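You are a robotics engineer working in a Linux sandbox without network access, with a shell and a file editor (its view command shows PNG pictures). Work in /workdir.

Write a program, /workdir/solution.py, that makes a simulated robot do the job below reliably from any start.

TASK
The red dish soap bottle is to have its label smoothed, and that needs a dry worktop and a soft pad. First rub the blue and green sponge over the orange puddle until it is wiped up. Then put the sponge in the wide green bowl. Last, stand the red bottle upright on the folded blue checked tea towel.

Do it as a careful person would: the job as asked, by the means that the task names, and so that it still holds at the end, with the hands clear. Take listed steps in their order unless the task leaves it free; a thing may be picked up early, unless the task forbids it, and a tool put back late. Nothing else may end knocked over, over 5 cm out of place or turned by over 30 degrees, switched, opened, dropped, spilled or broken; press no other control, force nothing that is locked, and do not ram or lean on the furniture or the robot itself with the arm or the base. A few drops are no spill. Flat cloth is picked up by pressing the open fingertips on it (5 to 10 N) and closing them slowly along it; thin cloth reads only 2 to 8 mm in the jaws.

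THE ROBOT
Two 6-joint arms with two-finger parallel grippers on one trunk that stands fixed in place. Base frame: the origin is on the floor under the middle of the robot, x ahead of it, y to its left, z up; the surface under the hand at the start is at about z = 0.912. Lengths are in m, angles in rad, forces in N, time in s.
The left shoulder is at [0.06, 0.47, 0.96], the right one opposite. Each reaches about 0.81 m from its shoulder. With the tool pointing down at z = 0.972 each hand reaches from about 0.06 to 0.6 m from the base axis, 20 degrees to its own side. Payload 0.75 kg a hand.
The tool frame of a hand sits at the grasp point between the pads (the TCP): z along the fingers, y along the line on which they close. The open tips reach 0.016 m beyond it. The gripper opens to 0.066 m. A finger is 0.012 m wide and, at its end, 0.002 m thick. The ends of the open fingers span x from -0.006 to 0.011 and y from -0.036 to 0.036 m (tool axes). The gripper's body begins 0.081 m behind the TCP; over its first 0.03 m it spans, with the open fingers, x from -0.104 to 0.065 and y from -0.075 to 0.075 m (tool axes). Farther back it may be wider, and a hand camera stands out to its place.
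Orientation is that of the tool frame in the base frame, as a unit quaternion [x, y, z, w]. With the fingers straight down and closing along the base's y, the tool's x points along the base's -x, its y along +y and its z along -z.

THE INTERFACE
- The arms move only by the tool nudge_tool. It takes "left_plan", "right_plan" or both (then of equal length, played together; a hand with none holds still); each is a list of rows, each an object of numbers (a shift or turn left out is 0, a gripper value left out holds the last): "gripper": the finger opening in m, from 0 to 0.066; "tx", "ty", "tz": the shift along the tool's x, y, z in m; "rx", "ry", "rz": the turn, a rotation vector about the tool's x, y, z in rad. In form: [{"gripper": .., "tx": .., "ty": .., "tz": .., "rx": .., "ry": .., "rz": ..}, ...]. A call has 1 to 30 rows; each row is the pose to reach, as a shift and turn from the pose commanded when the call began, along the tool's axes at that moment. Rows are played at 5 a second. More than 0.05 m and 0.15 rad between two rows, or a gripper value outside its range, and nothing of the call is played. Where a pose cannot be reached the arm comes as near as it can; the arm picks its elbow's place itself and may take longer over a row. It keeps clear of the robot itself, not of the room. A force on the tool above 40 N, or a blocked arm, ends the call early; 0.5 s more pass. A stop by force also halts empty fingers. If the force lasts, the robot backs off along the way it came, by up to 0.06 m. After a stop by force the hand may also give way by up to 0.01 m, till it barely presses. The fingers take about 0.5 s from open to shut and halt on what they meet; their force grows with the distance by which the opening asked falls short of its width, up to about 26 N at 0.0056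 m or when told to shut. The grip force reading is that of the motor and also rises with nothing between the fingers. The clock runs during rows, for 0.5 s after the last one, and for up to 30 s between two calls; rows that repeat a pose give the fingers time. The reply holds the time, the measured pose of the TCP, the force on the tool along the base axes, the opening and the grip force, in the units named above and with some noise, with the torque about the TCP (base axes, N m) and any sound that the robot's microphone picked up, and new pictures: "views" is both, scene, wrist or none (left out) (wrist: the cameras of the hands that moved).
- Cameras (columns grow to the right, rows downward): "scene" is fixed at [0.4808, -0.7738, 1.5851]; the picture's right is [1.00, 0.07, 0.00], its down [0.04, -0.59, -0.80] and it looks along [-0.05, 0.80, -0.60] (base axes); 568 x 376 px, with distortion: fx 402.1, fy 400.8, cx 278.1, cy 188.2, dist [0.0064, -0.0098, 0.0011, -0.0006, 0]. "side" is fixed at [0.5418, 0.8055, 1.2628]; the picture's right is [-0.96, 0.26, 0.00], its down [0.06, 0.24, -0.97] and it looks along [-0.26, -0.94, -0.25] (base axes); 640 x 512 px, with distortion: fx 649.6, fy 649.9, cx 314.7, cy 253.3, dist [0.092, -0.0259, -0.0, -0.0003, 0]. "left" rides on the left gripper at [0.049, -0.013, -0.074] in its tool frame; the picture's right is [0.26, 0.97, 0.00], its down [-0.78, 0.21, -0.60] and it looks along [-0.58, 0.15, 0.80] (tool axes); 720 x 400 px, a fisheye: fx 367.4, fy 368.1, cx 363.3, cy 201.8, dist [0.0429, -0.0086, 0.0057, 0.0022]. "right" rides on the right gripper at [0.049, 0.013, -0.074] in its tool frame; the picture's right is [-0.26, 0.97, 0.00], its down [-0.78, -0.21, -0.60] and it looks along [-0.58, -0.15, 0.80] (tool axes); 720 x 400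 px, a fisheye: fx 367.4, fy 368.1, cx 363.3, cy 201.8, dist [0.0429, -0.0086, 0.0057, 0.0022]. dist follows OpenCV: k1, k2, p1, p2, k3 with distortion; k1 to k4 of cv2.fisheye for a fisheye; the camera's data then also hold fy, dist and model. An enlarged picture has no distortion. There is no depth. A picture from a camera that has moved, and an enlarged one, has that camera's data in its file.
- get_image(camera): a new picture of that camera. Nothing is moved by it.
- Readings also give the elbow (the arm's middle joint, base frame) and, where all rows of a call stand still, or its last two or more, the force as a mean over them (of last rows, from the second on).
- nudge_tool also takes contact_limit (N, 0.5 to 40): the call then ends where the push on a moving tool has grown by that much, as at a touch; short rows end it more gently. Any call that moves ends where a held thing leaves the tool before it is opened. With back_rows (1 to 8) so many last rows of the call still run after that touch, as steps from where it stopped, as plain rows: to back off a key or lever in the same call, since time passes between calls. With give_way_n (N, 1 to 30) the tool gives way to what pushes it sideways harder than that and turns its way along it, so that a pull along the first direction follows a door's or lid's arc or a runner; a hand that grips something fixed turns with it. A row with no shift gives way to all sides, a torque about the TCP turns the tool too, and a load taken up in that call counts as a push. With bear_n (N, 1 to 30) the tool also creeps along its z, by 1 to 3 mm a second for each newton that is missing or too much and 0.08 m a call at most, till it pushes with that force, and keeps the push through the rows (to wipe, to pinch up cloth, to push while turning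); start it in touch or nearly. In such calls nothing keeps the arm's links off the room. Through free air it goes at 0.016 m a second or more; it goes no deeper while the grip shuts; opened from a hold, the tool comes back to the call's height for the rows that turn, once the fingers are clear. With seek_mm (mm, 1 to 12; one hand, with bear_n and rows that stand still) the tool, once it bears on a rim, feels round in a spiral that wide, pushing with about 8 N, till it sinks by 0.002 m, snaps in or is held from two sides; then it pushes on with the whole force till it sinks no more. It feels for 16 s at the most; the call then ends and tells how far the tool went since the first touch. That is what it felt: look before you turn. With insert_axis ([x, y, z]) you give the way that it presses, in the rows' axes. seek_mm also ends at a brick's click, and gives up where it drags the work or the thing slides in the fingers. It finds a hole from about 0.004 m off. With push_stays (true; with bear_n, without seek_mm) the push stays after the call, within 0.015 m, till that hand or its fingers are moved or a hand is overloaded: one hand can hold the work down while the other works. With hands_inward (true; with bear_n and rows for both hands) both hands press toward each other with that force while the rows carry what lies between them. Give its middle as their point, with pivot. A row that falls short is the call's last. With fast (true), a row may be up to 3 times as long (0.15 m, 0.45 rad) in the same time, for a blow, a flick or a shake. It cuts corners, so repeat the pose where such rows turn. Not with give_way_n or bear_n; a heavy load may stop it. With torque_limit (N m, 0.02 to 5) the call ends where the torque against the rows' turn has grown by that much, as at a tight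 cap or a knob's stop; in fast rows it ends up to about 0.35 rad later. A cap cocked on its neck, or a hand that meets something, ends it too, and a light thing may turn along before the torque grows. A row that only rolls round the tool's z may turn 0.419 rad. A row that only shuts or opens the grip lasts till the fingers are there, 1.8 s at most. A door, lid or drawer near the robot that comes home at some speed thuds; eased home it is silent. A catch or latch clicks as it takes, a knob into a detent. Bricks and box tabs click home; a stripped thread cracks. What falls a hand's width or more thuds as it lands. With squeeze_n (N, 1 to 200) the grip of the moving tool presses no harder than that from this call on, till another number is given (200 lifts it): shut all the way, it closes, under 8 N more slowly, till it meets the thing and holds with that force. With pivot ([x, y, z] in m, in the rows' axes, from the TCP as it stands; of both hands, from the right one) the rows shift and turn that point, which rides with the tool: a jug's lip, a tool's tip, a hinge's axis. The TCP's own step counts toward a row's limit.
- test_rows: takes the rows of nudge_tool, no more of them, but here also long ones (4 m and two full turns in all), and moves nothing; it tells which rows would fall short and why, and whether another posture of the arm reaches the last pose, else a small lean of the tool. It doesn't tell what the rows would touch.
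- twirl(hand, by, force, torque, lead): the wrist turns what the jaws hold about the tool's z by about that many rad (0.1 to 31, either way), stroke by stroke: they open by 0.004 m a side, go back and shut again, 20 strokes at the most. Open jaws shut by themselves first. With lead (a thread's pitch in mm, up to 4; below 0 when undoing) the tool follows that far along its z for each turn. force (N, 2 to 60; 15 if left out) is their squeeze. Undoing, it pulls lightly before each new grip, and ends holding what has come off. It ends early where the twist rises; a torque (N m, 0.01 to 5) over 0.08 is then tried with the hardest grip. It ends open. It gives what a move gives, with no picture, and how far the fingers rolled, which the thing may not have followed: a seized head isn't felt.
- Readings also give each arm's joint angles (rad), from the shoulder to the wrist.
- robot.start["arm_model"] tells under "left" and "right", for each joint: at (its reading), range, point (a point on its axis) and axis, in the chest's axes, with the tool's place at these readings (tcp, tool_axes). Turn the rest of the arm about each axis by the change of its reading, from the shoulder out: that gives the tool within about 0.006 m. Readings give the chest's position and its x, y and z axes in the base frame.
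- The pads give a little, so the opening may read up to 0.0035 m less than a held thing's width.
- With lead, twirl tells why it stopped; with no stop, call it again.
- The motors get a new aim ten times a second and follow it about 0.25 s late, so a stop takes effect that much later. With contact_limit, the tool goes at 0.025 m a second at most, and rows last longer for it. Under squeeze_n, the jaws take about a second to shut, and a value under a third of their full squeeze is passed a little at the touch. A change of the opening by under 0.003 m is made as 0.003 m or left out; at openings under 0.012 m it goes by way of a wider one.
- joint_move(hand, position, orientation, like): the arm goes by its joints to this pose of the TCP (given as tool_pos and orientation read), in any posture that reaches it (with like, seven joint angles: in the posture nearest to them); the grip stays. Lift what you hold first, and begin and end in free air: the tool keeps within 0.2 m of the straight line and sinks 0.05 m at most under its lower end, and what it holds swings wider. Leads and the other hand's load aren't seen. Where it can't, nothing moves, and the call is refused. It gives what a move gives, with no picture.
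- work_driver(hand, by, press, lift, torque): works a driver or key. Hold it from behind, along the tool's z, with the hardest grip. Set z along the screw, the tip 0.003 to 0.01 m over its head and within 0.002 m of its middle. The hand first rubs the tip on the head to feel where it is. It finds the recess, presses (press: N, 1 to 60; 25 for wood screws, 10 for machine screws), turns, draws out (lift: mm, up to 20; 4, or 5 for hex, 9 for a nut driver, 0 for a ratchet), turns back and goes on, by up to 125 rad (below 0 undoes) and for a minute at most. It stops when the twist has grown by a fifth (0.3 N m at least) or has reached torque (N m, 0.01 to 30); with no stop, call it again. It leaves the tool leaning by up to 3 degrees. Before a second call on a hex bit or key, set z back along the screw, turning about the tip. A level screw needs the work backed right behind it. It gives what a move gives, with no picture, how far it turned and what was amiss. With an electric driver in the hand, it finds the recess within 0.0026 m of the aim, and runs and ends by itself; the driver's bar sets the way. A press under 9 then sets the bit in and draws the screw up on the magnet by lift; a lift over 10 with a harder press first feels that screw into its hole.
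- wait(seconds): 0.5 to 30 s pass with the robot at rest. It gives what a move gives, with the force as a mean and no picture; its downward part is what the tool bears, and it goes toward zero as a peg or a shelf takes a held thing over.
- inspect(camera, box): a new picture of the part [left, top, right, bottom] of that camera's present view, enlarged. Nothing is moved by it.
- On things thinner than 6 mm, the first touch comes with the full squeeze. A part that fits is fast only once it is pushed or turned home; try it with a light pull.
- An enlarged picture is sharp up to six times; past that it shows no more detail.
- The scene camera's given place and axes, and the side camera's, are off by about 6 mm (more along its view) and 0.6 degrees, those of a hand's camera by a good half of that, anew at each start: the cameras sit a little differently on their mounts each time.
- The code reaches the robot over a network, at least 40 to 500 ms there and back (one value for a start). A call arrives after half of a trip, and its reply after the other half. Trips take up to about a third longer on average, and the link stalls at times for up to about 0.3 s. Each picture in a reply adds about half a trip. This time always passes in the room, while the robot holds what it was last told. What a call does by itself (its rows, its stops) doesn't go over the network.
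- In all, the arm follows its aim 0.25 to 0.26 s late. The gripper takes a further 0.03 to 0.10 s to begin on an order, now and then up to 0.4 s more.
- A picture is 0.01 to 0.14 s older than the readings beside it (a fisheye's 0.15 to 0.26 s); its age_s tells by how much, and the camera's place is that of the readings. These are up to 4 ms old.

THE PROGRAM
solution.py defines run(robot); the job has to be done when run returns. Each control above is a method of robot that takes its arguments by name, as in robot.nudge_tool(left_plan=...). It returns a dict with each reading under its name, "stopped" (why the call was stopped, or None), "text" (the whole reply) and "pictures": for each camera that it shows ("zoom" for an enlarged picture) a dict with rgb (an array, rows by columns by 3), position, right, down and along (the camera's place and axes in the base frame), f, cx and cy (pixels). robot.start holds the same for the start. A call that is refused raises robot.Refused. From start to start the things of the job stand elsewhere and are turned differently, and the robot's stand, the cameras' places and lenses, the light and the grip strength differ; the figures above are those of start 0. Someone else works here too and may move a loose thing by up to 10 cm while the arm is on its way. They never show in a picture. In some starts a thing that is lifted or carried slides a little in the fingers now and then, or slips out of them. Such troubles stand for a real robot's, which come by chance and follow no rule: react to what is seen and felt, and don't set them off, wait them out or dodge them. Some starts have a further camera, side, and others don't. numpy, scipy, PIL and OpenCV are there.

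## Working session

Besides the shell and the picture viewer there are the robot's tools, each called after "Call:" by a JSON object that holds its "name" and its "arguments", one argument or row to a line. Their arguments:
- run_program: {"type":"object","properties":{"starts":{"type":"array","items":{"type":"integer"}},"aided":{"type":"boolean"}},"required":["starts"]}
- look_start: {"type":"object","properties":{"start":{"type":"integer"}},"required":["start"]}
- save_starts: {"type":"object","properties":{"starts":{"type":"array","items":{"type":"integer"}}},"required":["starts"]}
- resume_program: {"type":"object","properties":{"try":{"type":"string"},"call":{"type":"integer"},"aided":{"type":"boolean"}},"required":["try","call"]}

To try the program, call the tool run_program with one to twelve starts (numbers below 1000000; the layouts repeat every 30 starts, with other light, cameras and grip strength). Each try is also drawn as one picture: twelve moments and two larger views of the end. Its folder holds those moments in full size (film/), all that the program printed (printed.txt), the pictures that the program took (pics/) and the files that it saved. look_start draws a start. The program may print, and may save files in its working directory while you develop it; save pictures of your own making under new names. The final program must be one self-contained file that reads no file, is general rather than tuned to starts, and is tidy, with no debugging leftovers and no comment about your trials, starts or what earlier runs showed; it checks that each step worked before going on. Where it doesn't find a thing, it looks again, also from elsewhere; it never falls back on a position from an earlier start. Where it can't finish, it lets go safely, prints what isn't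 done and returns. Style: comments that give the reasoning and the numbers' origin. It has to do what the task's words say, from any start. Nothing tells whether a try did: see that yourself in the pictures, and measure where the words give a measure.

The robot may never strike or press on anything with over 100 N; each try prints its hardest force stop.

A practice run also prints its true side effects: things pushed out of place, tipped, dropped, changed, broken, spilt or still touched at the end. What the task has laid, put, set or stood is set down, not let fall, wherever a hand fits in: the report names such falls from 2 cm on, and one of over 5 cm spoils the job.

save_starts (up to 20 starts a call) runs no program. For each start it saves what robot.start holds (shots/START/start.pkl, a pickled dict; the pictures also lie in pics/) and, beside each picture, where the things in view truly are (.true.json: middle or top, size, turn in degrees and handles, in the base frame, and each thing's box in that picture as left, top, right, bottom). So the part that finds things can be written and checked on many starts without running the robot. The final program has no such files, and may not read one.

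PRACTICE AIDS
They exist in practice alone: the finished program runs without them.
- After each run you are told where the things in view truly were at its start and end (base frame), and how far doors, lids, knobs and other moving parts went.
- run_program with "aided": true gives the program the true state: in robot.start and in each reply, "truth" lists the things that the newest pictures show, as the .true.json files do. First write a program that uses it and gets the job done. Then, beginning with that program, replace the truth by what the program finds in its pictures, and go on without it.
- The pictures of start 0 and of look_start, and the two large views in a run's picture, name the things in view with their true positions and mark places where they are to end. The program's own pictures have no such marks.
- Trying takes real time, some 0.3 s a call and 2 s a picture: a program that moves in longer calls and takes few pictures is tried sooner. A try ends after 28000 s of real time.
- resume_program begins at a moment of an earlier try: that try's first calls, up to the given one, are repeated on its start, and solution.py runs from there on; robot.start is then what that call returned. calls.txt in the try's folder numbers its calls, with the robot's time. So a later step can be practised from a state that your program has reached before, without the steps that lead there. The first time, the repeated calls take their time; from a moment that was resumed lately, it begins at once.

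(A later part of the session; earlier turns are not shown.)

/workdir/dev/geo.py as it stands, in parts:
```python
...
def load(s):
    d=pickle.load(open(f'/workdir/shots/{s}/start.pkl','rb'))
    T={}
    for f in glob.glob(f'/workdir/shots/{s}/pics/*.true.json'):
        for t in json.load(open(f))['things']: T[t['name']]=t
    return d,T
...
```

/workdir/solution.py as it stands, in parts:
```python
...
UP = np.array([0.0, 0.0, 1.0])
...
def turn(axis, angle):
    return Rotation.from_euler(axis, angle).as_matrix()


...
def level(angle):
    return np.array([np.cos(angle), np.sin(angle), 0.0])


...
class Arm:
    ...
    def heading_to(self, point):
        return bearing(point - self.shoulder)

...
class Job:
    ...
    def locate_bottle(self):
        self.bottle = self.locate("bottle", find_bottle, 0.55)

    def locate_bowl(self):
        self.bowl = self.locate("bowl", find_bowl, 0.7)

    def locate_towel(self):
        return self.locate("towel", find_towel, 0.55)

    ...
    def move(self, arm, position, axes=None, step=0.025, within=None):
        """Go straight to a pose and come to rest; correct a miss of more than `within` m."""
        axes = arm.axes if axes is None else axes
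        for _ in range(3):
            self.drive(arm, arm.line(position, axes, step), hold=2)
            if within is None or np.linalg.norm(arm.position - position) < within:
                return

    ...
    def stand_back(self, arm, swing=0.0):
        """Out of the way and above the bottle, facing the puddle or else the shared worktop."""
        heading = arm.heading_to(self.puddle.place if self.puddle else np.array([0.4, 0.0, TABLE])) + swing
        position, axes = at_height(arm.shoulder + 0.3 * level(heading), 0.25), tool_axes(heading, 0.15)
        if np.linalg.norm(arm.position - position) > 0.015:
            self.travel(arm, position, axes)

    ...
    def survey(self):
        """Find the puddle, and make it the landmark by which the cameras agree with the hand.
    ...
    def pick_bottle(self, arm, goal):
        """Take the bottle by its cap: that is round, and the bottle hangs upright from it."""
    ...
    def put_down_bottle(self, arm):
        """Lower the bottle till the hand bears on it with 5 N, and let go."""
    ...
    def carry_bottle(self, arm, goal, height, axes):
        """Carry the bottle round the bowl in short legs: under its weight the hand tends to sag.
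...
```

Call:
{"name": "run_program", "arguments": {
  "starts": [0,6,17,3],
  "aided": true
}}

```text
start 0: the program ran to its end; ended at 167 s after 89 calls; force stops 0; side effects: none; picture: runs/009_start0/film.png
truly, at the start (base frame, m): block sponge middle [0.28, -0.316, 0.928]; pasta bowl middle [0.55, -0.2, 0.934], turned -90.0 degrees; dish soap squeeze bottle middle [0.483, 0.019, 1.024], turned -1.0 degrees; tea towel middle [0.418, 0.25, 0.915], its own corners [[0.293, 0.092, 0.913], [0.298, 0.093, 0.915], [0.297, 0.1, 0.916], [0.297, 0.105, 0.918]], 26% lying open; top left unit drawer middle [0.506, 0.17, 0.776], slid to 0.0 (shut 0.0, open 0.6)
truly, at the end (base frame, m): block sponge middle [0.558, -0.207, 0.939]; pasta bowl middle [0.55, -0.2, 0.934], turned -90.0 degrees; dish soap squeeze bottle middle [0.417, 0.255, 1.027], turned 16.0 degrees; tea towel middle [0.418, 0.25, 0.915], its own corners [[0.293, 0.092, 0.913], [0.298, 0.093, 0.915], [0.297, 0.1, 0.916], [0.297, 0.105, 0.918]], 26% lying open; dishwasher program dial middle [0.235, -0.395, 0.795], turned to 0.0 degrees (shut 0.0, open 240.0); tumbler middle [0.39, -0.54, 0.958], turned -90.0 degrees
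truly, parts that move: top left unit drawer slides from 0 (shut) to 600 (open) mm: 0 at the start, 0 to 0 on the way, 0 at the end; second left unit drawer slides from 0 (shut) to 600 (open) mm: 0 at the start, 0 to 0 on the way, 0 at the end; dial turns from 0 (shut) to 355 (open) degrees: 0 at the start, 0 to 0 on the way, 0 at the end; dishwasher program dial turns from 0 (shut) to 240 (open) degrees: 0 at the start, 0 to 0 on the way, 0 at the end
135.7 l] p [0.4873 0.0163 1.1331] err [ -0.5  -1.2 -10.9] rot [ 0.8  1.1 -0.1] F [-15.3, 17.4, -15.6] w 0.0275 g 25.3 q [ 0.81  0.37  1.09  0.02  0.75 -0.  ]  
  [137.4 l] p [0.4887 0.0163 1.1376] err [ 0.9 -1.2 -6.4] rot [ 0.6  0.3 -0.1] F [1.2, -0.9, -7.0] w 0.0275 g 26.3 q [ 0.81  0.37  1.08  0.02  0.74 -0.  ]  
  [138.9 l] p [0.4885 0.016  1.1388] err [ 0.7 -1.5 -5.2] rot [ 0.3  0.3 -0. ] F [1.0, -1.5, -10.8] w 0.0275 g 26.1 q [ 0.81  0.37  1.08  0.02  0.74 -0.  ]  
  [140.6 l] p [0.4857 0.0301 1.1353] err [ 1.4 -0.3 -8.7] rot [ 0.5  1.  -0.2] F [19.4, -20.6, 3.8] w 0.0272 g 25.9 q [ 0.79  0.32  1.15  0.04  0.72 -0.01]  
  [142.1 l] p [0.4842 0.0303 1.1454] err [-0.1 -0.1  1.4] rot [ 0.  -0.4 -0.2] F [5.1, -3.4, -10.6] w 0.0272 g 25.7 q [ 0.8   0.31  1.15  0.02  0.71 -0.01]  
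  [144.2 l] p [0.4689 0.0767 1.1459] err [-2.   0.7  1.9] rot [-0.3  0.1  0.1] F [16.0, -16.9, 2.0] w 0.0272 g 26.1 q [0.76 0.15 1.38 0.02 0.65 0.  ]  
  [146.5 l] p [0.4525 0.1374 1.1454] err [-0.8  1.4  1.4] rot [-0.5 -0.1  0. ] F [14.1, -13.1, 0.3] w 0.0272 g 25.3 q [ 0.7  -0.03  1.61  0.03  0.6  -0.01]  
  [148.8 l] p [0.4348 0.1972 1.145 ] err [-0.8  1.2  1. ] rot [-0.4 -0.4  0.2] F [13.4, -11.5, 1.3] w 0.0272 g 25.0 q [ 0.62 -0.2   1.79  0.02  0.58 -0.  ]  
  [151.2 l] p [0.4181 0.2565 1.1457] err [0.1 0.5 1.7] rot [-0.8  0.1  0.1] F [12.0, -9.0, -3.6] w 0.0272 g 25.2 q [ 0.52 -0.35  1.93  0.04  0.6  -0.02]  
towel by scene [0.418 0.248 0.912] yaw 84.0 lean [0. 0.] fit 0.66
  [154.0 l] p [0.4175 0.258  1.1247] err [-0.6  1.5  0.7] rot [ 0.2 -0.   0.1] F [3.0, -1.0, 2.3] w 0.0272 g 25.1 q [ 0.52 -0.35  2.    0.05  0.53 -0.03]  
  [157.0 l] p [0.419  0.257  1.1165] err [ 1.5 -1.  -8.2] rot [-0.7 -1.3 -0. ] F [5.1, -4.0, 3.2] w 0.0272 g 25.2 q [ 0.52 -0.35  2.04  0.06  0.46 -0.03]  {'bear_n': 5}
  [159.5 l] p [0.4192 0.2572 1.1166] err [0.2 0.2 0.1] rot [ 0.1 -0.2  0. ] F [1.0, 0.4, 1.5] w 0.0659 g 0.0 q [ 0.52 -0.35  2.04  0.05  0.46 -0.03]  
  [162.0 l] p [0.3734 0.2851 1.1694] err [-1.3  0.6  6.1] rot [-0.6 -0.4 -0.1] F [4.8, -1.0, -6.2] w 0.0659 g 0.1 q [ 0.52 -0.54  2.01  0.06  0.67 -0.03]  
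  [165.3 l] p [0.2072 0.2089 1.1617] err [-0.7 -0.1 -0.3] rot [ 0.2 -0.7 -0.1] F [-3.7, 10.0, -11.6] w 0.0659 g 0.1 q [ 1.07 -0.25  1.5  -0.01  1.74  0.01]  
bottle by scene [0.4154 0.266  0.912 ] yaw 181.5 lean [0. 0.] fit 0.95
towel by scene [0.422 0.248 0.912] yaw 84.0 lean [0. 0.] fit 0.61
Done: the puddle is wiped up, the sponge is in the bowl, and the bottle stands on the towel.

start 6: the program ran to its end; ended at 112 s after 80 calls; force stops 0; side effects: none; picture: runs/009_start6/film.png
truly, at the start (base frame, m): block sponge middle [0.488, -0.197, 0.928]; pasta bowl middle [0.65, -0.2, 0.934], turned -90.0 degrees; dish soap squeeze bottle middle [0.638, 0.029, 1.024], turned 169.0 degrees; tea towel middle [0.518, 0.25, 0.915], its own corners [[0.393, 0.092, 0.913], [0.398, 0.093, 0.915], [0.397, 0.1, 0.916], [0.397, 0.105, 0.918]], 26% lying open; dishwasher program dial middle [0.335, -0.395, 0.795], turned to 0.0 degrees (shut 0.0, open 240.0)
truly, at the end (base frame, m): block sponge middle [0.656, -0.205, 0.937]; pasta bowl middle [0.652, -0.205, 0.934], turned -97.0 degrees; dish soap squeeze bottle middle [0.638, 0.029, 1.024], turned 169.0 degrees; tea towel middle [0.518, 0.25, 0.915], its own corners [[0.393, 0.092, 0.913], [0.398, 0.093, 0.915], [0.397, 0.1, 0.916], [0.397, 0.105, 0.918]], 26% lying open; dishwasher program dial middle [0.335, -0.395, 0.795], turned to 0.0 degrees (shut 0.0, open 240.0); tumbler middle [0.49, -0.54, 0.958], turned -90.0 degrees
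truly, parts that move: dishwasher program dial turns from 0 (shut) to 240 (open) degrees: 0 at the start, 0 to 0 on the way, 0 at the end; top left unit drawer slides from 0 (shut) to 600 (open) mm: 0 at the start, 0 to 0 on the way, 0 at the end; second left unit drawer slides from 0 (shut) to 600 (open) mm: 0 at the start, 0 to 0 on the way, 0 at the end; dial turns from 0 (shut) to 355 (open) degrees: 0 at the start, 0 to 0 on the way, 0 at the end
12.1, -9.2] w 0.0659 g 0.0 q [ 0.42  0.83  0.59  0.    1.18 -0.  ]  
  [94.1 r] p [ 0.6606 -0.2015  0.9767] err [-1.  -0.8 -5.8] rot [-0.4  0.9  0.1] F [-29.0, -13.4, -6.9] w 0.0659 g 0.0 q [ 0.42  0.85  0.6   0.    1.2  -0.  ]  
  [96.0 r] p [ 0.6608 -0.2019  0.9768] err [ 0.2 -0.4  0.1] rot [ 0.1  0.  -0.3] F [-22.1, -9.8, -4.1] w 0.0382 g 0.1 q [0.42 0.85 0.6  0.   1.2  0.  ]  
  [97.9 r] p [ 0.6608 -0.2018  0.9768] err [0.  0.1 0. ] rot [0. 0. 0.] F [-21.6, -9.7, -4.1] w 0.0659 g 0.1 q [0.42 0.85 0.6  0.   1.2  0.  ]  
  [100.2 r] p [ 0.6354 -0.2126  1.0358] err [ 0.6  0.9 -4.9] rot [0. 0. 0.] F [-0.7, -0.5, -8.3] w 0.0659 g 0.0 q [0.42 0.71 0.65 0.   1.28 0.  ]  
  [104.0 r] p [ 0.2572 -0.25    1.1644] err [-5.6 -1.1  2.4] rot [ 0.2 -1.4  0.4] F [7.6, 8.1, 7.7] w 0.0659 g 0.0 q [ 0.85 -0.27  1.51 -0.02  1.73  0.01]  
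bowl by scene [ 0.6595 -0.1997  0.912 ] yaw 0.0 lean [0. 0.] fit 1.00
blue in bowl scene 0.0021611524
===== standing the bottle on the towel
bottle by scene [0.6431 0.0373 0.912 ] yaw 155.8 lean [0. 0.] fit 0.76
towel by scene [0.526 0.276 0.912] yaw 84.0 lean [0. 0.] fit 0.76
bowl by scene [ 0.6595 -0.1997  0.912 ] yaw 0.0 lean [0. 0.] fit 1.00
Setback: the bottle is out of reach.
bottle by scene [0.6436 0.0374 0.912 ] yaw -8.8 lean [0. 0.] fit 0.76
towel by scene [0.526 0.276 0.912] yaw 84.0 lean [0. 0.] fit 0.76
bowl by scene [ 0.6596 -0.1997  0.912 ] yaw 0.0 lean [0. 0.] fit 1.00
Setback: the bottle is out of reach.
bottle by scene [0.6428 0.0374 0.912 ] yaw 151.9 lean [0. 0.] fit 0.76
towel by scene [0.526 0.276 0.912] yaw 84.0 lean [0. 0.] fit 0.77
bowl by scene [ 0.6595 -0.1996  0.912 ] yaw 0.0 lean [0. 0.] fit 1.00
Setback: the bottle is out of reach.
bottle by scene [0.6436 0.0374 0.912 ] yaw -10.7 lean [0. 0.] fit 0.76
towel by scene [0.526 0.276 0.912] yaw 84.0 lean [0. 0.] fit 0.76
bowl by scene [ 0.6595 -0.1997  0.912 ] yaw 0.0 lean [0. 0.] fit 1.00
Setback: the bottle is out of reach.
bottle by scene [0.6435 0.0373 0.912 ] yaw -8.6 lean [0. 0.] fit 0.76
towel by scene [0.526 0.276 0.912] yaw 84.0 lean [0. 0.] fit 0.76
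bowl by scene [ 0.6596 -0.1997  0.912 ] yaw 0.0 lean [0. 0.] fit 1.00
Setback: the bottle is out of reach.
bottle by scene [0.6436 0.0374 0.912 ] yaw -8.1 lean [0. 0.] fit 0.76
towel by scene [0.526 0.276 0.912] yaw 84.0 lean [0. 0.] fit 0.76
bowl by scene [ 0.6595 -0.1998  0.912 ] yaw 0.0 lean [0. 0.] fit 1.00
Setback: the bottle is out of reach.
Not done (6 attempts failed): standing the bottle on the towel.

start 17: the program ran to its end; ended at 180 s after 105 calls; force stops 0; side effects: block sponge was let fall 3 cm into its place; picture: runs/009_start17/film.png
truly, at the start (base frame, m): block sponge middle [0.34, -0.215, 0.928]; pasta bowl middle [0.55, -0.15, 0.934], turned -90.0 degrees; dish soap squeeze bottle middle [0.452, 0.037, 1.024], turned -91.0 degrees; tea towel middle [0.418, 0.3, 0.915], its own corners [[0.293, 0.142, 0.913], [0.298, 0.143, 0.915], [0.297, 0.15, 0.916], [0.297, 0.155, 0.918]], 26% lying open; tumbler middle [0.39, -0.49, 0.958], turned -90.0 degrees
truly, at the end (base frame, m): block sponge middle [0.544, -0.136, 0.941]; pasta bowl middle [0.55, -0.15, 0.934], turned -90.0 degrees; dish soap squeeze bottle middle [0.408, 0.304, 1.027], turned -68.0 degrees; tea towel middle [0.418, 0.3, 0.915], its own corners [[0.293, 0.142, 0.913], [0.298, 0.143, 0.915], [0.297, 0.15, 0.916], [0.297, 0.155, 0.918]], 26% lying open; tumbler middle [0.39, -0.49, 0.958], turned -90.0 degrees; dishwasher program dial middle [0.235, -0.345, 0.795], turned to 0.0 degrees (shut 0.0, open 240.0)
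truly, parts that move: top left unit drawer slides from 0 (shut) to 600 (open) mm: 0 at the start, 0 to 0 on the way, 0 at the end; second left unit drawer slides from 0 (shut) to 600 (open) mm: 0 at the start, 0 to 0 on the way, 0 at the end; dishwasher program dial turns from 0 (shut) to 240 (open) degrees: 0 at the start, 0 to 0 on the way, 0 at the end
  1.39  0.02  0.56 -0.01]  
  [150.8 l] p [0.4565 0.0324 1.1339] err [  0.7  -0.9 -11.5] rot [ 0.9  0.9 -0.1] F [-15.0, 15.2, -14.4] w 0.0272 g 30.5 q [ 0.83  0.24  1.28  0.02  0.68 -0.01]  
  [152.3 l] p [0.4579 0.0335 1.1386] err [ 2.1  0.2 -6.8] rot [1.  0.4 0.4] F [-2.1, 2.9, -14.3] w 0.0272 g 30.3 q [ 0.83  0.24  1.27 -0.    0.68  0.  ]  
  [153.7 l] p [0.4569 0.0323 1.1365] err [ 1.1 -1.  -8.9] rot [0.7 0.5 0.2] F [15.2, -17.3, 2.5] w 0.0272 g 30.0 q [ 0.83  0.24  1.28  0.01  0.67 -0.  ]  
  [155.3 l] p [0.4549 0.046  1.1436] err [ 0.6 -1.1 -1.8] rot [ 0.2  0.4 -0.2] F [16.7, -18.0, 2.0] w 0.0272 g 30.2 q [ 0.82  0.19  1.32  0.03  0.66 -0.02]  
  [157.3 l] p [0.4434 0.1017 1.1463] err [-1.8  1.5  0.9] rot [-0.5 -0.3 -0.1] F [15.6, -14.1, 2.1] w 0.0272 g 30.1 q [ 0.76  0.02  1.55  0.02  0.6  -0.02]  
  [159.5 l] p [0.4328 0.1693 1.1468] err [-0.7  1.1  1.4] rot [-0.3  0.   0. ] F [13.9, -12.2, 1.5] w 0.0272 g 30.3 q [ 0.67 -0.15  1.74  0.03  0.59 -0.02]  
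  [161.7 l] p [0.4218 0.2369 1.1466] err [0.1 0.8 1.2] rot [-0.9 -0.3 -0. ] F [13.7, -8.8, 0.2] w 0.0272 g 29.6 q [ 0.56 -0.31  1.9   0.05  0.58 -0.03]  
  [163.9 l] p [0.4097 0.3052 1.1478] err [-0.3  1.2  2.4] rot [-0.5 -0.2  0.1] F [14.5, -7.9, 0.1] w 0.0272 g 30.2 q [ 0.43 -0.45  2.01  0.04  0.62 -0.03]  
towel by scene [0.41  0.304 0.912] yaw 90.0 lean [0. 0.] fit 0.48
towel by side [0.418 0.3   0.912] yaw 84.0 lean [0. 0.] fit 0.67
  [167.2 l] p [0.4084 0.3058 1.1254] err [-1.3  0.6  0. ] rot [-0.1  0.3 -0.1] F [3.0, -3.1, 2.1] w 0.0272 g 29.6 q [ 0.43 -0.46  2.08  0.05  0.55 -0.04]  
  [170.0 l] p [0.41   0.3051 1.1158] err [ 1.6 -0.7 -9.6] rot [-0.7 -1.3 -0. ] F [4.6, -4.0, 2.5] w 0.0272 g 29.9 q [ 0.43 -0.46  2.13  0.06  0.48 -0.05]  {'bear_n': 5}
  [172.4 l] p [0.4103 0.3052 1.116 ] err [0.3 0.1 0.2] rot [ 0.1 -0.1  0.1] F [2.6, -0.1, 4.0] w 0.066 g 0.0 q [ 0.43 -0.46  2.13  0.05  0.47 -0.04]  
  [174.8 l] p [0.3617 0.3285 1.1663] err [-1.6  0.2  3.9] rot [-0.1 -0.5  0. ] F [3.9, -2.6, -8.2] w 0.066 g 0.0 q [ 0.42 -0.65  2.09  0.05  0.7  -0.04]  
  [178.0 l] p [0.2195 0.2147 1.1629] err [-0.8 -1.7  0.9] rot [ 0.2 -0.3  0.1] F [-5.1, 10.3, -11.3] w 0.066 g 0.1 q [ 1.02 -0.24  1.49 -0.01  1.74  0.01]  
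bottle by scene [0.4002 0.3128 0.912 ] yaw 113.5 lean [0. 0.] fit 0.72
towel by scene [0.41  0.308 0.912] yaw 90.0 lean [0. 0.] fit 0.47
towel by side [0.422 0.3   0.912] yaw 84.0 lean [0. 0.] fit 0.57
Done: the puddle is wiped up, the sponge is in the bowl, and the bottle stands on the towel.

start 3: the program ran to its end; ended at 152 s after 94 calls; force stops 7, the hardest at 40 N; side effects: spare soap is still touched; picture: runs/009_start3/film.png
truly, at the start (base frame, m): block sponge middle [0.467, -0.315, 0.928]; pasta bowl middle [0.65, -0.25, 0.934], turned -90.0 degrees; dish soap squeeze bottle middle [0.63, -0.084, 1.024], turned -2.0 degrees; tea towel middle [0.518, 0.2, 0.915], its own corners [[0.393, 0.042, 0.913], [0.398, 0.043, 0.915], [0.397, 0.05, 0.916], [0.397, 0.055, 0.918]], 26% lying open; dishwasher program dial middle [0.335, -0.445, 0.795], turned to 0.0 degrees (shut 0.0, open 240.0)
truly, at the end (base frame, m): block sponge middle [0.652, -0.251, 0.936]; pasta bowl middle [0.65, -0.25, 0.934], turned -90.0 degrees; dish soap squeeze bottle middle [0.625, -0.089, 1.026], turned -2.0 degrees; tea towel middle [0.518, 0.2, 0.915], its own corners [[0.393, 0.042, 0.913], [0.398, 0.043, 0.915], [0.397, 0.05, 0.916], [0.397, 0.055, 0.918]], 26% lying open; colander middle [0.84, 0.03, 0.974], turned -80.0 degrees; measuring jug middle [0.89, -0.27, 0.984], turned -60.0 degrees; top left unit drawer middle [0.606, 0.12, 0.776], slid to 0.0 (shut 0.0, open 0.6)
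truly, parts that move: dishwasher program dial turns from 0 (shut) to 240 (open) degrees: 0 at the start, 0 to 0 on the way, 0 at the end; top left unit drawer slides from 0 (shut) to 600 (open) mm: 0 at the start, 0 to 0 on the way, 0 at the end; second left unit drawer slides from 0 (shut) to 600 (open) mm: 0 at the start, 0 to 0 on the way, 0 at the end; dial turns from 0 (shut) to 355 (open) degrees: 0 at the start, 0 to 0 on the way, 0 at the end
opped in row 5 (right hand): the force on the tool passed its limit at 40 N (the readings are from after the stop); the commanded pose is now the measured one 
Setback: the right arm was stopped (stopped in row 5 (right hand): the force on the tool passed its limit at 40 N (the readings are from after the stop); the commanded pose is now the measured one).
  [147.9 r] p [ 0.6336 -0.0901  1.1175] err [  0.3   0.1 -11.9] rot [-0.3  0.3  0. ] F [10.6, 6.9, 5.4] w 0.027 g 32.8 q [0.58 0.67 0.65 0.02 0.85 0.  ] stopped in row 3 (right hand): the force on the tool passed its limit at 40 N (the readings are from after the stop); the commanded pose is now the measured one 
Setback: the right arm was stopped (stopped in row 3 (right hand): the force on the tool passed its limit at 40 N (the readings are from after the stop); the commanded pose is now the measured one).
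  [149.4 r] p [ 0.6339 -0.0895  1.1235] err [ 0.3  0.6 -5.9] rot [-0.2  0.4 -0. ] F [8.8, 5.9, 4.7] w 0.027 g 33.2 q [0.58 0.7  0.58 0.02 0.91 0.  ] stopped in row 4 (right hand): the force on the tool passed its limit at 40 N (the readings are from after the stop); the commanded pose is now the measured one 
Setback: the right arm was stopped (stopped in row 4 (right hand): the force on the tool passed its limit at 40 N (the readings are from after the stop); the commanded pose is now the measured one).
  [150.6 r] p [ 0.6355 -0.0884  1.1171] err [  1.6   1.1 -12.3] rot [-0.4  0.5 -0. ] F [20.0, 12.1, 9.9] w 0.027 g 33.0 q [0.58 0.71 0.57 0.02 0.92 0.  ] stopped in row 3 (right hand): the force on the tool passed its limit at 40 N (the readings are from after the stop); the commanded pose is now the measured one 
Setback: the right arm was stopped (stopped in row 3 (right hand): the force on the tool passed its limit at 40 N (the readings are from after the stop); the commanded pose is now the measured one).
  [151.8 r] p [ 0.6369 -0.0877  1.1175] err [  1.4   0.7 -11.9] rot [-0.2  0.1  0.1] F [27.2, 17.0, 14.3] w 0.027 g 32.9 q [0.58 0.73 0.53 0.01 0.94 0.  ] stopped in row 3 (right hand): the force on the tool passed its limit at 40 N (the readings are from after the stop); the commanded pose is now the measured one 
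The hands couldn't be cleared: the right arm was stopped (stopped in row 3 (right hand): the force on the tool passed its limit at 40 N (the readings are from after the stop); the commanded pose is now the measured one).
Not done (6 attempts failed): standing the bottle on the towel.
```

```bash
cd /workdir && cat > dev/log.sh <<'EOF'
#!/bin/bash
# log.sh RUN_START [from-pattern] [to-pattern]: compact log (Q=1 keeps joint angles)
f=$(ls -d /workdir/runs/${1%_*}_start${1#*_})/printed.txt
q='s/ q \[[^]]*\]//'; [ -n "$Q" ] && q='s/xxxx//'
grep -v 'stops so far' $f | sed -n "/${2:-.}/,/${3:-NEVERMATCH}/p" | sed -E 's/ +/ /g; s/\[ /[/g; s/ \]/]/g; s/ rot \[[^]]*\]//; '"$q"'; s/; the commanded pose is now the measured one//; s/ \(the readings are from after the stop\)//; s/ \((right|left) hand\)//; s/the force on the tool passed its limit/FORCE/; s/ yaw 0.0 lean \[0. 0.\]//; s/ lean \[0. 0.\]//' | cut -c1-${W:-200}
EOF
Q=1 dev/log.sh 009_3 "standing the" | head -40; echo; dev/log.sh 009_17 "wiping up" "standing the"
```

```text
===== standing the bottle on the towel
bottle by scene [0.6274 -0.0838 0.912] yaw 177.3 fit 0.79
towel by scene [0.522 0.204 0.912] yaw 84.0 fit 0.76
bowl by scene [0.6463 -0.2464 0.912] fit 1.00
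 [105.4 r] p [0.5154 -0.1652 1.1168] err [1.3 -4.3 2.3] F [-13.9, -9.5, -4.4] w 0.0661 g 0.0 q [0.59 0.06 1.63 0.01 0.41 -0.01] 
bottle near [0.6515 -0.0778 0.8987] yaw 131.6 fit 0.48
bottle first [0.6268 -0.0881 0.9139] yaw 176.9 lean [0.5 1.9] fit 0.84
 [108.3 r] p [0.5684 -0.1311 1.117] err [-0.9 1.4 0.7] F [-17.4, -10.7, -7.9] w 0.0661 g 0.1 q [0.58 0.28 1.34 0.04 0.49 -0.02] 
bottle 0.08 miss [0.5 -1.5 0.] [0.6256 -0.0887 0.9147] yaw 177.6 lean [0.4 2.1] fit 0.66
 [110.5 r] p [0.6029 -0.1102 1.1179] err [0.7 0.3 0.9] F [-21.2, -12.8, -9.4] w 0.0661 g 0.0 q [0.58 0.44 1.08 0.03 0.61 -0.] 
bottle 0.04 miss [-2. -0.4 -1.3] [0.6216 -0.091 0.9144] yaw 179.3 lean [-0.3 2.8] fit 0.67
 [112.6 r] p [0.6346 -0.088 1.1147] err [0.4 0.4 -1.9] F [-26.4, -18.0, -12.8] w 0.0661 g 0.1 q [0.58 0.64 0.73 0.02 0.77 0.] 
bottle 0.0 miss [0.2 0. 1.8] [0.6249 -0.0873 0.9142] yaw 179.1 lean [0.7 2.1] fit 0.71
 [115.0 r] p [0.6352 -0.0876 1.1152] err [0.6 0.4 0.5] F [-2.0, -1.7, 3.7] w 0.027 g 33.0 q [0.58 0.65 0.72 0.02 0.78 0.] 
 [116.7 r] p [0.6384 -0.0849 1.1157] err [3.2 2.7 -32.5] F [28.4, 17.6, 13.9] w 0.027 g 33.1 q [0.58 0.71 0.58 0.01 0.87 0.01] stopped in row 5: FORCE at 40 N 
Setback: the right arm was stopped (stopped in row 5: FORCE at 40 N).
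 [118.1 r] p [0.6363 -0.0864 1.1247] err [-2.1 -1.5 -3.5] F [8.3, 5.6, 4.2] w 0.027 g 33.1 q [0.58 0.73 0.52 0.01 0.93 0.01] stopped in row 4: FORCE at 40 N 
Setback: the right arm was stopped (stopped in row 4: FORCE at 40 N).
 [119.4 r] p [0.6364 -0.0865 1.1238] err [0.1 -0.1 -4.4] F [-8.9, -5.6, -5.4] w 0.027 g 32.9 q [0.58 0.73 0.53 0.01 0.93 0.01] 
 [122.2 r] p [0.6391 -0.0844 1.1157] err [2.7 2.1 -8.1] F [24.2, 16.3, 16.4] w 0.027 g 33.4 q [0.58 0.71 0.6 0.01 0.85 0.01] {'bear_n': 5}
 [124.9 r] p [0.6392 -0.0844 1.1156] err [0.1 0. -0.1] F [9.8, 6.7, 6.4] w 0.0661 g 0.1 q [0.58 0.71 0.6 0.01 0.85 0.01] 
 [127.2 r] p [0.5952 -0.1131 1.1533] err [-1.1 0.2 -9.4] F [25.5, 17.4, 11.5] w 0.0661 g 0.0 q [0.58 0.46 0.88 0.02 0.84 0.] 
 [130.8 r] p [0.2721 -0.2642 1.1684] err [-4.1 -2.2 6.4] F [10.2, 9.7, 9.2] w 0.0661 g 0.1 q [0.78 -0.27 1.5 -0.02 1.73 0.01] 
bottle by scene [0.6237 -0.0873 0.912] yaw 19.1 fit 0.76
towel by scene [0.522 0.204 0.912] yaw 84.0 fit 0.76
bowl by scene [0.6463 -0.2465 0.912] fit 1.00
 [135.1 r] p [0.5106 -0.1631 1.113] err [0.3 1.2 -1.5] F [-13.5, -9.4, -4.8] w 0.0661 g 0.0 q [0.6 0.06 1.65 0. 0.4 -0.] 
bottle near [0.638 -0.0883 0.9137] yaw 173.7 fit 0.80
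bottle first [0.6269 -0.0905 0.9138] yaw 175.8 lean [0.6 1.5] fit 0.82
 [137.9 r] p [0.568 -0.136 1.1173] err [0.2 -1. 1.1] F [-17.5, -9.4, -7.9] w 0.0661 g 0.1 q [0.57 0.26 1.36 0.05 0.48 -0.02] 
bottle 0.08 miss [-2.4 -0.2 -0.3] [0.6234 -0.0922 0.9146] yaw 177.1 lean [0.5 1.8] fit 0.63
 [140.1 r] p [0.6 -0.1153 1.1166] err [1. -1.2 -0.4] F [-19.7, -13.5, -9.2] w 0.0661 g 0.1 q [0.57 0.42 1.12 0.04 0.58 -0.02] 
bottle 0.04 miss [-1.6 1.6 0.5] [0.6217 -0.0933 0.9148] yaw 178.2 lean [0. 2.1] fit 0.67
 [142.2 r] p [0.6326 -0.0922 1.1159] err [0.9 -0.5 -1.2] F [-25.8, -18.2, -11.9] w 0.0661 g 0.0 q [0.58 0.61 0.79 0.02 0.73 -0.] 
bottle 0.0 miss [-1.5 0.1 0.7] [0.6213 -0.0912 0.9142] yaw 178.5 lean [0.7 2.] fit 0.73
 [144.9 r] p [0.6326 -0.0909 1.1164] err [0. 1.3 0.5] F [-6.2, -4.1, 0.1] w 0.027 g 32.9 q [0.58 0.62 0.77 0.02 0.74 -0.] 
 [146.6 r] p [0.6333 -0.0902 1.1189] err [0.7 0.7 -30.5] F [13.0, 7.5, 5.5] w 0.027 g 32.9 q [0.58 0.66 0.67 0.02 0.84 0.] stopped in row 5: FORCE at 40 N 
Setback: the right arm was stopped (stopped in row 5: FORCE at 40 N).
 [147.9 r] p [0.6336 -0.0901 1.1175] err [0.3 0.1 -11.9] F [10.6, 6.9, 5.4] w 0.027 g 32.8 q [0.58 0.67 0.65 0.02 0.85 0.] stopped in row 3: FORCE at 40 N 
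Setback: the right arm was stopped (stopped in row 3: FORCE at 40 N).

===== wiping up the puddle
bottle by scene [0.4474 0.0523 0.912] yaw 88.8 fit 0.74
bowl by scene [0.5443 -0.1308 0.912] fit 1.00
sponge by scene [0.3367 -0.1965 0.912] yaw 124.6 fit 1.00
grasp Grasp(flip=0.0, side=1, tilt=np.float64(0.4886921905584123), along=0.0) 0.7260620081856668
 [21.5 r] p [0.3737 -0.2689 1.0552] err [-0.3 -1.5 -0.1] F [-15.1, -1.9, -7.0] w 0.066 g 0.1 
sponge first [0.3451 -0.2075 0.9242] yaw 123.3 lean [3.1 -1.8] fit 1.00
grasp Grasp(flip=0.0, side=1, tilt=np.float64(0.4886921905584123), along=0.0) 0.7401326765732299
 [24.2 r] p [0.3542 -0.2501 1.014] err [-0.9 -0.6 -1.8] F [15.4, 4.7, 2.6] w 0.066 g 0.0 
sponge 0.07 miss [0.2 -2.6 0.7] [0.3451 -0.2105 0.9231] yaw 122.8 lean [3.1 -2.] fit 1.00
 [26.5 r] p [0.3431 -0.2312 0.988] err [0.1 0.6 1.7] F [2.3, -0.1, 5.2] w 0.066 g 0.0 
sponge 0.041 miss [-0.7 -2.6 -3.1] [0.3441 -0.2127 0.9216] yaw 122.6 lean [2.9 -1.5] fit 0.97
 [28.4 r] p [0.3441 -0.2328 0.9854] err [1.7 1. 0.5] F [1.3, 1.9, 5.5] w 0.066 g 0.0 
sponge 0.041 miss [-1.1 -0.8 0.2] [0.3439 -0.2134 0.922] yaw 122.5 lean [2.2 -0.9] fit 0.99
 [34.6 r] p [0.3541 -0.2088 0.9508] err [-0.9 -1.4 0.1] F [3.7, 0.1, 7.1] w 0.066 g 0.2 
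sponge in [-0.0011 0.001 0.0055] [0.3519 -0.2044 0.9196] yaw 126.1 lean [3.8 -1.1] fit 0.99
 [36.8 r] p [0.3531 -0.2084 0.9505] err [-1. 0.4 -0.3] F [-2.2, -0.8, 0.6] w 0.0377 g 6.1 stopped in row 1: the held thing left the tool 
 [38.6 r] p [0.3535 -0.2081 0.9635] err [0.4 0.3 -5.] F [-1.4, 0.2, -10.0] w 0.0374 g 5.0 
 [40.0 r] p [0.3538 -0.2084 0.9688] err [0.7 0. 0.3] F [-1.6, 0.5, -9.7] w 0.0374 g 5.5 
bottle by scene [0.4473 0.0522 0.912] yaw 87.7 fit 0.74
bowl by scene [0.5442 -0.1307 0.912] fit 1.00
lanes 79.2827330591157 0.050207231680095506 88 0.06001685460353019
 travel right route 2 gap 0.028 wanted 0.025
 [44.8 r] p [0.3704 -0.0535 0.9719] err [-0.8 -1.5 3.4] F [-10.5, -12.7, -3.2] w 0.0374 g 5.4 
 [46.8 r] p [0.372 -0.0525 0.951] err [0.8 -0.5 3.5] F [2.1, 2.4, 9.5] w 0.0377 g 6.5 
 [53.6 r] p [0.3232 0.0651 0.9495] err [3.8 -0.6 2.] F [-9.1, -20.9, 0.7] w 0.0377 g 7.2 
 [60.5 r] p [0.35 -0.0049 0.9482] err [-8.4 5.5 0.7] F [-14.0, -13.2, 2.1] w 0.0377 g 6.6 
 [67.2 r] p [0.318 0.0581 0.9461] err [13.3 -5.5 -1.4] F [12.9, 14.2, 9.1] w 0.0377 g 6.6 
 [68.5 r] p [0.3058 0.0622 0.9455] err [1.1 -1.4 -2.] F [13.5, 16.5, 8.5] w 0.0377 g 6.5 
 [71.1 r] p [0.2974 0.0656 0.9563] err [-8.4 3.4 -12.2] F [-0.9, -4.8, -8.2] w 0.0374 g 5.3 
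 [72.7 r] p [0.3052 0.0618 0.9635] err [-0.6 -0.4 -5.] F [-2.2, -0.9, -9.6] w 0.0374 g 5.0 
 [75.7 r] p [0.28 -0.0975 0.9724] err [-1.4 -0.2 3.9] F [7.3, 14.6, 0.6] w 0.0374 g 5.0 
 [77.1 l] p [0.2208 0.214 1.163] err [0.5 -2.4 1.] F [-4.1, 9.8, -12.0] w 0.066 g 0.2 
dirt scene 0.5547511312217195 0.029571123
dirt side 0.4995475113122172 0.014353695
dirt left 1.0 0.0329616
===== putting the sponge in the bowl
bowl by scene [0.5442 -0.1307 0.912] fit 1.00
bottle by scene [0.4474 0.0523 0.912] yaw 88.8 fit 0.74
 travel right route 1 gap 0.023 wanted 0.022
 [82.6 r] p [0.3874 -0.2406 0.9682] err [-2. -1.4 -0.3] F [-0.9, 0.1, 2.0] w 0.0374 g 5.4 
bowl by scene [0.5442 -0.1308 0.912] fit 1.00
 [84.9 r] p [0.392 -0.2384 1.0107] err [2.6 0.8 0.2] F [0.3, -0.8, -10.3] w 0.0374 g 5.1 
 [88.1 r] p [0.51 -0.153 1.0127] err [-1.4 0.7 2.2] F [-15.9, -11.3, -7.1] w 0.0374 g 5.0 
bowl by scene [0.544 -0.1312 0.912] fit 1.00
 [90.8 r] p [0.544 -0.1328 0.97] err [0. -1.6 -0.5] F [-18.7, -12.5, -2.0] w 0.0374 g 5.5 
 [92.4 r] p [0.5451 -0.1333 0.9613] err [1.1 -0.5 1.8] F [1.5, 2.6, 7.8] w 0.0374 g 5.1 
 [94.3 r] p [0.5447 -0.133 0.9588] err [-0.4 0.3 -2.5] F [0.3, -0.1, 5.2] w 0.066 g 0.0 
 [95.7 r] p [0.5442 -0.1335 0.9542] err [0.2 -0.7 -1.3] F [6.1, 3.7, 7.8] w 0.066 g 0.1 
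 [97.9 r] p [0.5453 -0.1327 0.9826] err [1.3 0.1 -8.9] F [-2.2, -1.8, -9.2] w 0.066 g 0.1 
 [99.5 r] p [0.5437 -0.1336 0.9889] err [-0.3 -0.8 -2.6] F [22.3, 14.6, 2.8] w 0.066 g 0.0 
 [101.5 r] p [0.5431 -0.1343 0.9886] err [-0.6 -0.7 -0.3] F [-1.2, -1.6, -2.1] w 0.0374 g 6.1 stopped in row 1: the held thing left the tool 
 [103.5 r] p [0.5436 -0.1336 0.9611] err [-0.4 -0.8 1.6] F [3.5, 1.9, 5.2] w 0.0374 g 6.3 
 [105.5 r] p [0.5434 -0.1337 0.9602] err [-0.2 -0.1 -0.9] F [-1.7, -2.8, 2.7] w 0.066 g 0.0 
 [107.1 r] p [0.5447 -0.1328 0.9553] err [0.7 0. 2.8] F [4.7, 1.9, 8.1] w 0.066 g 0.0 
 [109.3 r] p [0.5449 -0.1325 0.9774] err [0.9 0.3 -14.1] F [-1.2, -1.0, -9.6] w 0.066 g 0.0 
 [110.9 r] p [0.544 -0.1321 0.9926] err [0. 0.7 1.1] F [2.6, 1.2, -7.7] w 0.066 g 0.0 
 [112.8 r] p [0.5439 -0.1323 0.9934] err [-0.1 -0.2 0.8] F [-2.6, -3.4, -1.7] w 0.0371 g 6.3 stopped in row 2: the held thing left the tool 
 [115.0 r] p [0.5436 -0.1328 0.9617] err [-0.4 0. 2.2] F [3.5, 3.3, 7.0] w 0.0371 g 6.5 
 [117.0 r] p [0.5432 -0.1329 0.9601] err [-0.4 -0.1 -1.6] F [-0.4, -0.2, 4.7] w 0.066 g 0.1 
 [118.8 r] p [0.5445 -0.1323 0.9528] err [0.5 0.5 2.3] F [4.2, 2.8, 7.9] w 0.066 g 0.1 
 [121.0 r] p [0.5447 -0.1318 0.9785] err [0.7 1. -13.] F [-2.7, -0.8, -9.6] w 0.066 g 0.0 
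 [122.6 r] p [0.5445 -0.1323 0.9924] err [0.5 0.5 0.9] F [4.4, 2.7, -7.7] w 0.066 g 0.1 
 [124.6 r] p [0.5447 -0.1333 0.9944] err [0.2 -1. 2.] F [-3.6, -3.8, -2.7] w 0.0374 g 6.4 stopped in row 2: the held thing left the tool 
 [126.6 r] p [0.5444 -0.1331 0.9944] err [-0.3 0.2 0.] F [-4.6, -2.7, -2.2] w 0.066 g 0.0 
 [129.0 r] p [0.5222 -0.1482 1.0495] err [0.8 1.3 -8.9] F [-1.6, 0.0, -9.7] w 0.066 g 0.0 
 [132.6 r] p [0.2093 -0.2145 1.1666] err [-3.9 -2.4 4.6] F [0.4, -0.3, -10.0] w 0.066 g 0.0 
bowl by scene [0.5442 -0.1308 0.912] fit 1.00
blue in bowl scene 0.0020433867
===== standing the bottle on the towel
```

```bash
cd /workdir && python3 - <<'EOF'
import sys; sys.path.insert(0,'dev')
from geo import *
for s in range(30):
    d,T=load(s); b=[t for n,t in T.items() if 'squeeze' in n][0]; c=np.array(b.get('centre',b.get('middle')))
    bowl=T['pasta bowl']; bc=np.array(bowl.get('centre'))
    dl=np.hypot(c[0]-.06,c[1]-.47); dr=np.hypot(c[0]-.06,c[1]+.47)
    yaw=[v for k,v in b.items() if 'turn' in k or 'yaw' in k]
    print(s,c[:2],yaw,'L %.3f (%.0f) R %.3f (%.0f)'%(dl,np.degrees(np.arctan2(c[1]-.47,c[0]-.06)),dr,np.degrees(np.arctan2(c[1]+.47,c[0]-.06))),'bowl',bc[:2])
EOF
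```

```text
0 [0.483 0.019] [-1.0] L 0.618 (-47) R 0.647 (49) bowl [ 0.55 -0.2 ]
1 [0.492 0.023] [85.0] L 0.622 (-46) R 0.655 (49) bowl [ 0.6 -0.2]
2 [0.526 0.047] [-71.0] L 0.629 (-42) R 0.696 (48) bowl [ 0.55 -0.15]
3 [ 0.63  -0.084] [-2.0] L 0.795 (-44) R 0.688 (34) bowl [ 0.65 -0.25]
4 [ 0.563 -0.024] [101.0] L 0.705 (-44) R 0.672 (42) bowl [ 0.6 -0.2]
5 [0.467 0.081] [-121.0] L 0.563 (-44) R 0.685 (54) bowl [ 0.55 -0.15]
6 [0.638 0.029] [169.0] L 0.727 (-37) R 0.764 (41) bowl [ 0.65 -0.2 ]
7 [ 0.588 -0.03 ] [148.0] L 0.727 (-43) R 0.687 (40) bowl [ 0.65 -0.25]
8 [0.58  0.028] [15.0] L 0.682 (-40) R 0.720 (44) bowl [ 0.65 -0.15]
9 [0.531 0.086] [-10.0] L 0.608 (-39) R 0.729 (50) bowl [ 0.6  -0.15]
10 [0.601 0.043] [-174.0] L 0.689 (-38) R 0.746 (43) bowl [ 0.65 -0.2 ]
11 [ 0.604 -0.078] [165.0] L 0.772 (-45) R 0.671 (36) bowl [ 0.65 -0.25]
12 [0.554 0.042] [-16.0] L 0.654 (-41) R 0.711 (46) bowl [ 0.6 -0.2]
13 [ 0.59  -0.007] [-167.0] L 0.713 (-42) R 0.704 (41) bowl [ 0.6 -0.2]
14 [ 0.531 -0.03 ] [100.0] L 0.687 (-47) R 0.645 (43) bowl [ 0.6 -0.2]
15 [ 0.591 -0.001] [16.0] L 0.710 (-42) R 0.708 (41) bowl [ 0.6 -0.2]
16 [ 0.527 -0.031] [84.0] L 0.685 (-47) R 0.641 (43) bowl [ 0.6 -0.2]
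17 [0.452 0.037] [-91.0] L 0.584 (-48) R 0.641 (52) bowl [ 0.55 -0.15]
18 [0.589 0.045] [41.0] L 0.679 (-39) R 0.738 (44) bowl [ 0.65 -0.15]
19 [0.491 0.084] [-81.0] L 0.579 (-42) R 0.702 (52) bowl [ 0.55 -0.15]
20 [ 0.553 -0.02 ] [177.0] L 0.695 (-45) R 0.667 (42) bowl [ 0.6 -0.2]
21 [0.629 0.053] [-40.0] L 0.705 (-36) R 0.773 (43) bowl [ 0.65 -0.15]
22 [0.608 0.008] [-89.0] L 0.717 (-40) R 0.727 (41) bowl [ 0.65 -0.2 ]
23 [ 0.49  -0.045] [-127.0] L 0.671 (-50) R 0.605 (45) bowl [ 0.55 -0.25]
24 [0.556 0.031] [92.0] L 0.662 (-42) R 0.705 (45) bowl [ 0.6 -0.2]
25 [ 0.58  -0.024] [134.0] L 0.717 (-44) R 0.685 (41) bowl [ 0.6 -0.2]
26 [0.472 0.013] [107.0] L 0.615 (-48) R 0.635 (50) bowl [ 0.55 -0.2 ]
27 [0.519 0.007] [-171.0] L 0.652 (-45) R 0.662 (46) bowl [ 0.6 -0.2]
28 [ 0.493 -0.02 ] [-155.0] L 0.654 (-49) R 0.624 (46) bowl [ 0.55 -0.2 ]
29 [ 0.585 -0.072] [-21.0] L 0.755 (-46) R 0.659 (37) bowl [ 0.6  -0.25]
```

```bash
cd /workdir && ls runs/009_start17/film runs/009_start17/*.jpg; cat runs/009_start17/calls.txt | sed -n '55,80p' | cut -c1-150
```

```text
runs/009_start17/dbg_01_puddle.jpg
runs/009_start17/dbg_02_sponge.jpg
runs/009_start17/dbg_03_sponge.jpg
runs/009_start17/dbg_04_sponge.jpg
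runs/009_start17/dbg_05_sponge.jpg
runs/009_start17/dbg_06_sponge.jpg
runs/009_start17/dbg_07_dirt.jpg
runs/009_start17/dbg_08_dirt.jpg
runs/009_start17/dbg_09_dirt.jpg
runs/009_start17/dbg_10_inbowl.jpg
runs/009_start17/dbg_11_bottle.jpg
runs/009_start17/dbg_12_bottle.jpg
runs/009_start17/dbg_13_bottle.jpg
runs/009_start17/dbg_14_bottle.jpg

runs/009_start17/film:
00_0s.png
01_8s.png
02_17s.png
03_40s.png
04_54s.png
05_77s.png
06_88s.png
07_106s.png
08_133s.png
09_135s.png
10_164s.png
11_180s.png
55 95.7 s nudge_tool
56 97.9 s nudge_tool
57 99.5 s nudge_tool
58 101.5 s nudge_tool
59 103.5 s nudge_tool
60 105.5 s nudge_tool
61 107.1 s nudge_tool
62 109.3 s nudge_tool
63 110.9 s nudge_tool
64 112.8 s nudge_tool
65 115.0 s nudge_tool
66 117.0 s nudge_tool
67 118.8 s nudge_tool
68 121.0 s nudge_tool
69 122.6 s nudge_tool
70 124.6 s nudge_tool
71 126.6 s nudge_tool
72 129.0 s nudge_tool
73 132.6 s nudge_tool
74 132.9 s get_image
75 133.4 s get_image
76 133.8 s get_image
77 134.5 s get_image
78 135.1 s get_image
79 138.1 s nudge_tool
80 138.4 s get_image
```

View /workdir/runs/009_start17/film.png

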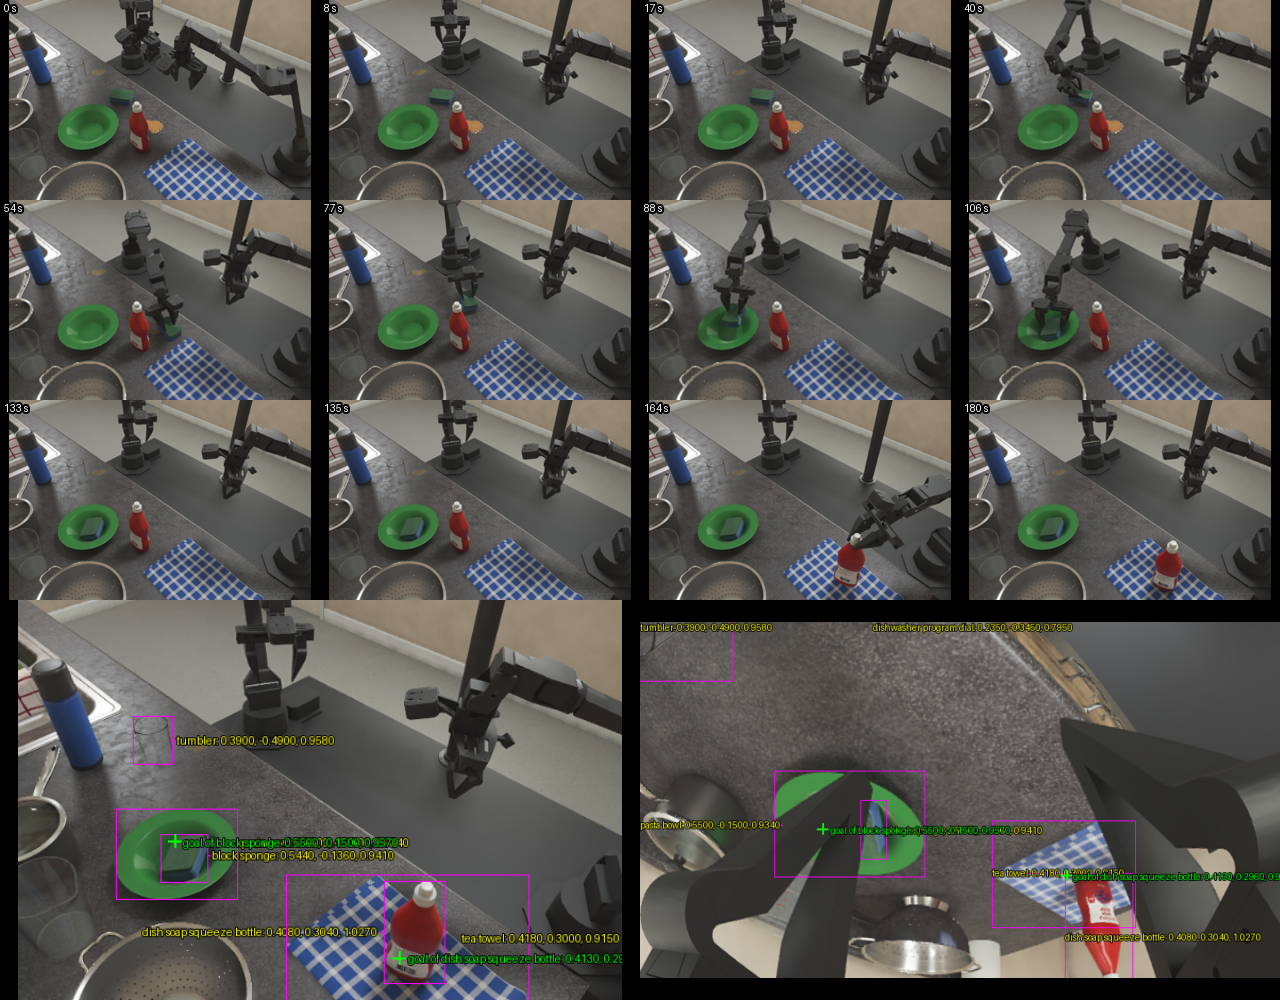

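```bash
cd /workdir && python3 - <<'EOF'
import sys; sys.path.insert(0,'dev')
from geo import *
d,T=load(6)
for j in d['arm_model']['left']['joints'] if isinstance(d['arm_model']['left'],dict) and 'joints' in d['arm_model']['left'] else [d['arm_model']['left']]: print(j)
print(T['block sponge']); print(T['pasta bowl'])
EOF
cat > dev/exp5.py <<'EOF'


def run(robot):
    job = Job(robot); job.survey(); job.locate_bottle(); job.locate_bowl(); towel = job.locate_towel()
    job.cap_tilt = lambda arm, *places: np.radians(90)
    arm = job.left
    job.pick_bottle(arm, towel.place)
    axes = turn("z", -arm.heading_to(arm.position)) @ arm.axes
    job.move(arm, arm.position + 0.02 * UP - 0.008 * level(arm.heading_to(arm.position)), step=0.008, within=0.005)
    job.carry_bottle(arm, towel.place, job.cap_height + job.BOTTLE_LIFT, axes)
    job.put_down_bottle(arm)
    job.stand_back(arm)
EOF
cat dev/src/[a-d]_*.py dev/src/z_debug.py dev/exp5.py > solution.py
```

```text
{'at': [1.04929, 0.34191, 0.0, 0.8039, -0.0007, 2.00748, 1.04877], 'range': [[-3.05433, 3.05433], [-1.81514, 1.22173], [0.0, 0.0], [0.03491, 3.10669], [-3.05433, 3.05433], [-1.8326, 2.19911], [-3.05433, 3.05433]], 'point': [[0.06, 0.47, -0.0481], [0.06, 0.47, 0.0], [0.06, 0.47, 0.0], [0.1381, 0.3341, 0.2627], [0.2288, 0.1761, 0.3451], [0.2742, 0.0971, 0.3863], [0.2737, 0.0982, 0.2816]], 'axis': [[0.0, 0.0, -1.0], [0.8671, 0.4981, 0.0], [0.0, 0.0, 0.0], [0.8671, 0.4981, 0.0], [-0.4538, 0.79, -0.4122], [0.867, 0.4984, 0.0007], [0.0053, -0.0106, 0.9999]], 'slides': [False, False, False, False, False, False, False], 'tcp': [0.2732, 0.0992, 0.1866], 'tool_axes': [[-1.0, -0.0005, 0.0045], [-0.0004, 0.9999, 0.0106], [-0.0045, 0.0106, -0.9999]]}
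{'name': 'block sponge', 'centre': [0.488, -0.197, 0.928], 'corners': [[0.517, -0.242, 0.929], [0.519, -0.153, 0.941], [0.459, -0.152, 0.915], [0.457, -0.241, 0.915]], 'top_z': 0.944}
{'name': 'pasta bowl', 'centre': [0.65, -0.2, 0.934], 'size': [0.23, 0.226, 0.045], 'yaw': -90.0, 'tilt': 0, 'foot_top_z': [0.912, 0.957], 'box': [46, 234, 100, 302]}
```

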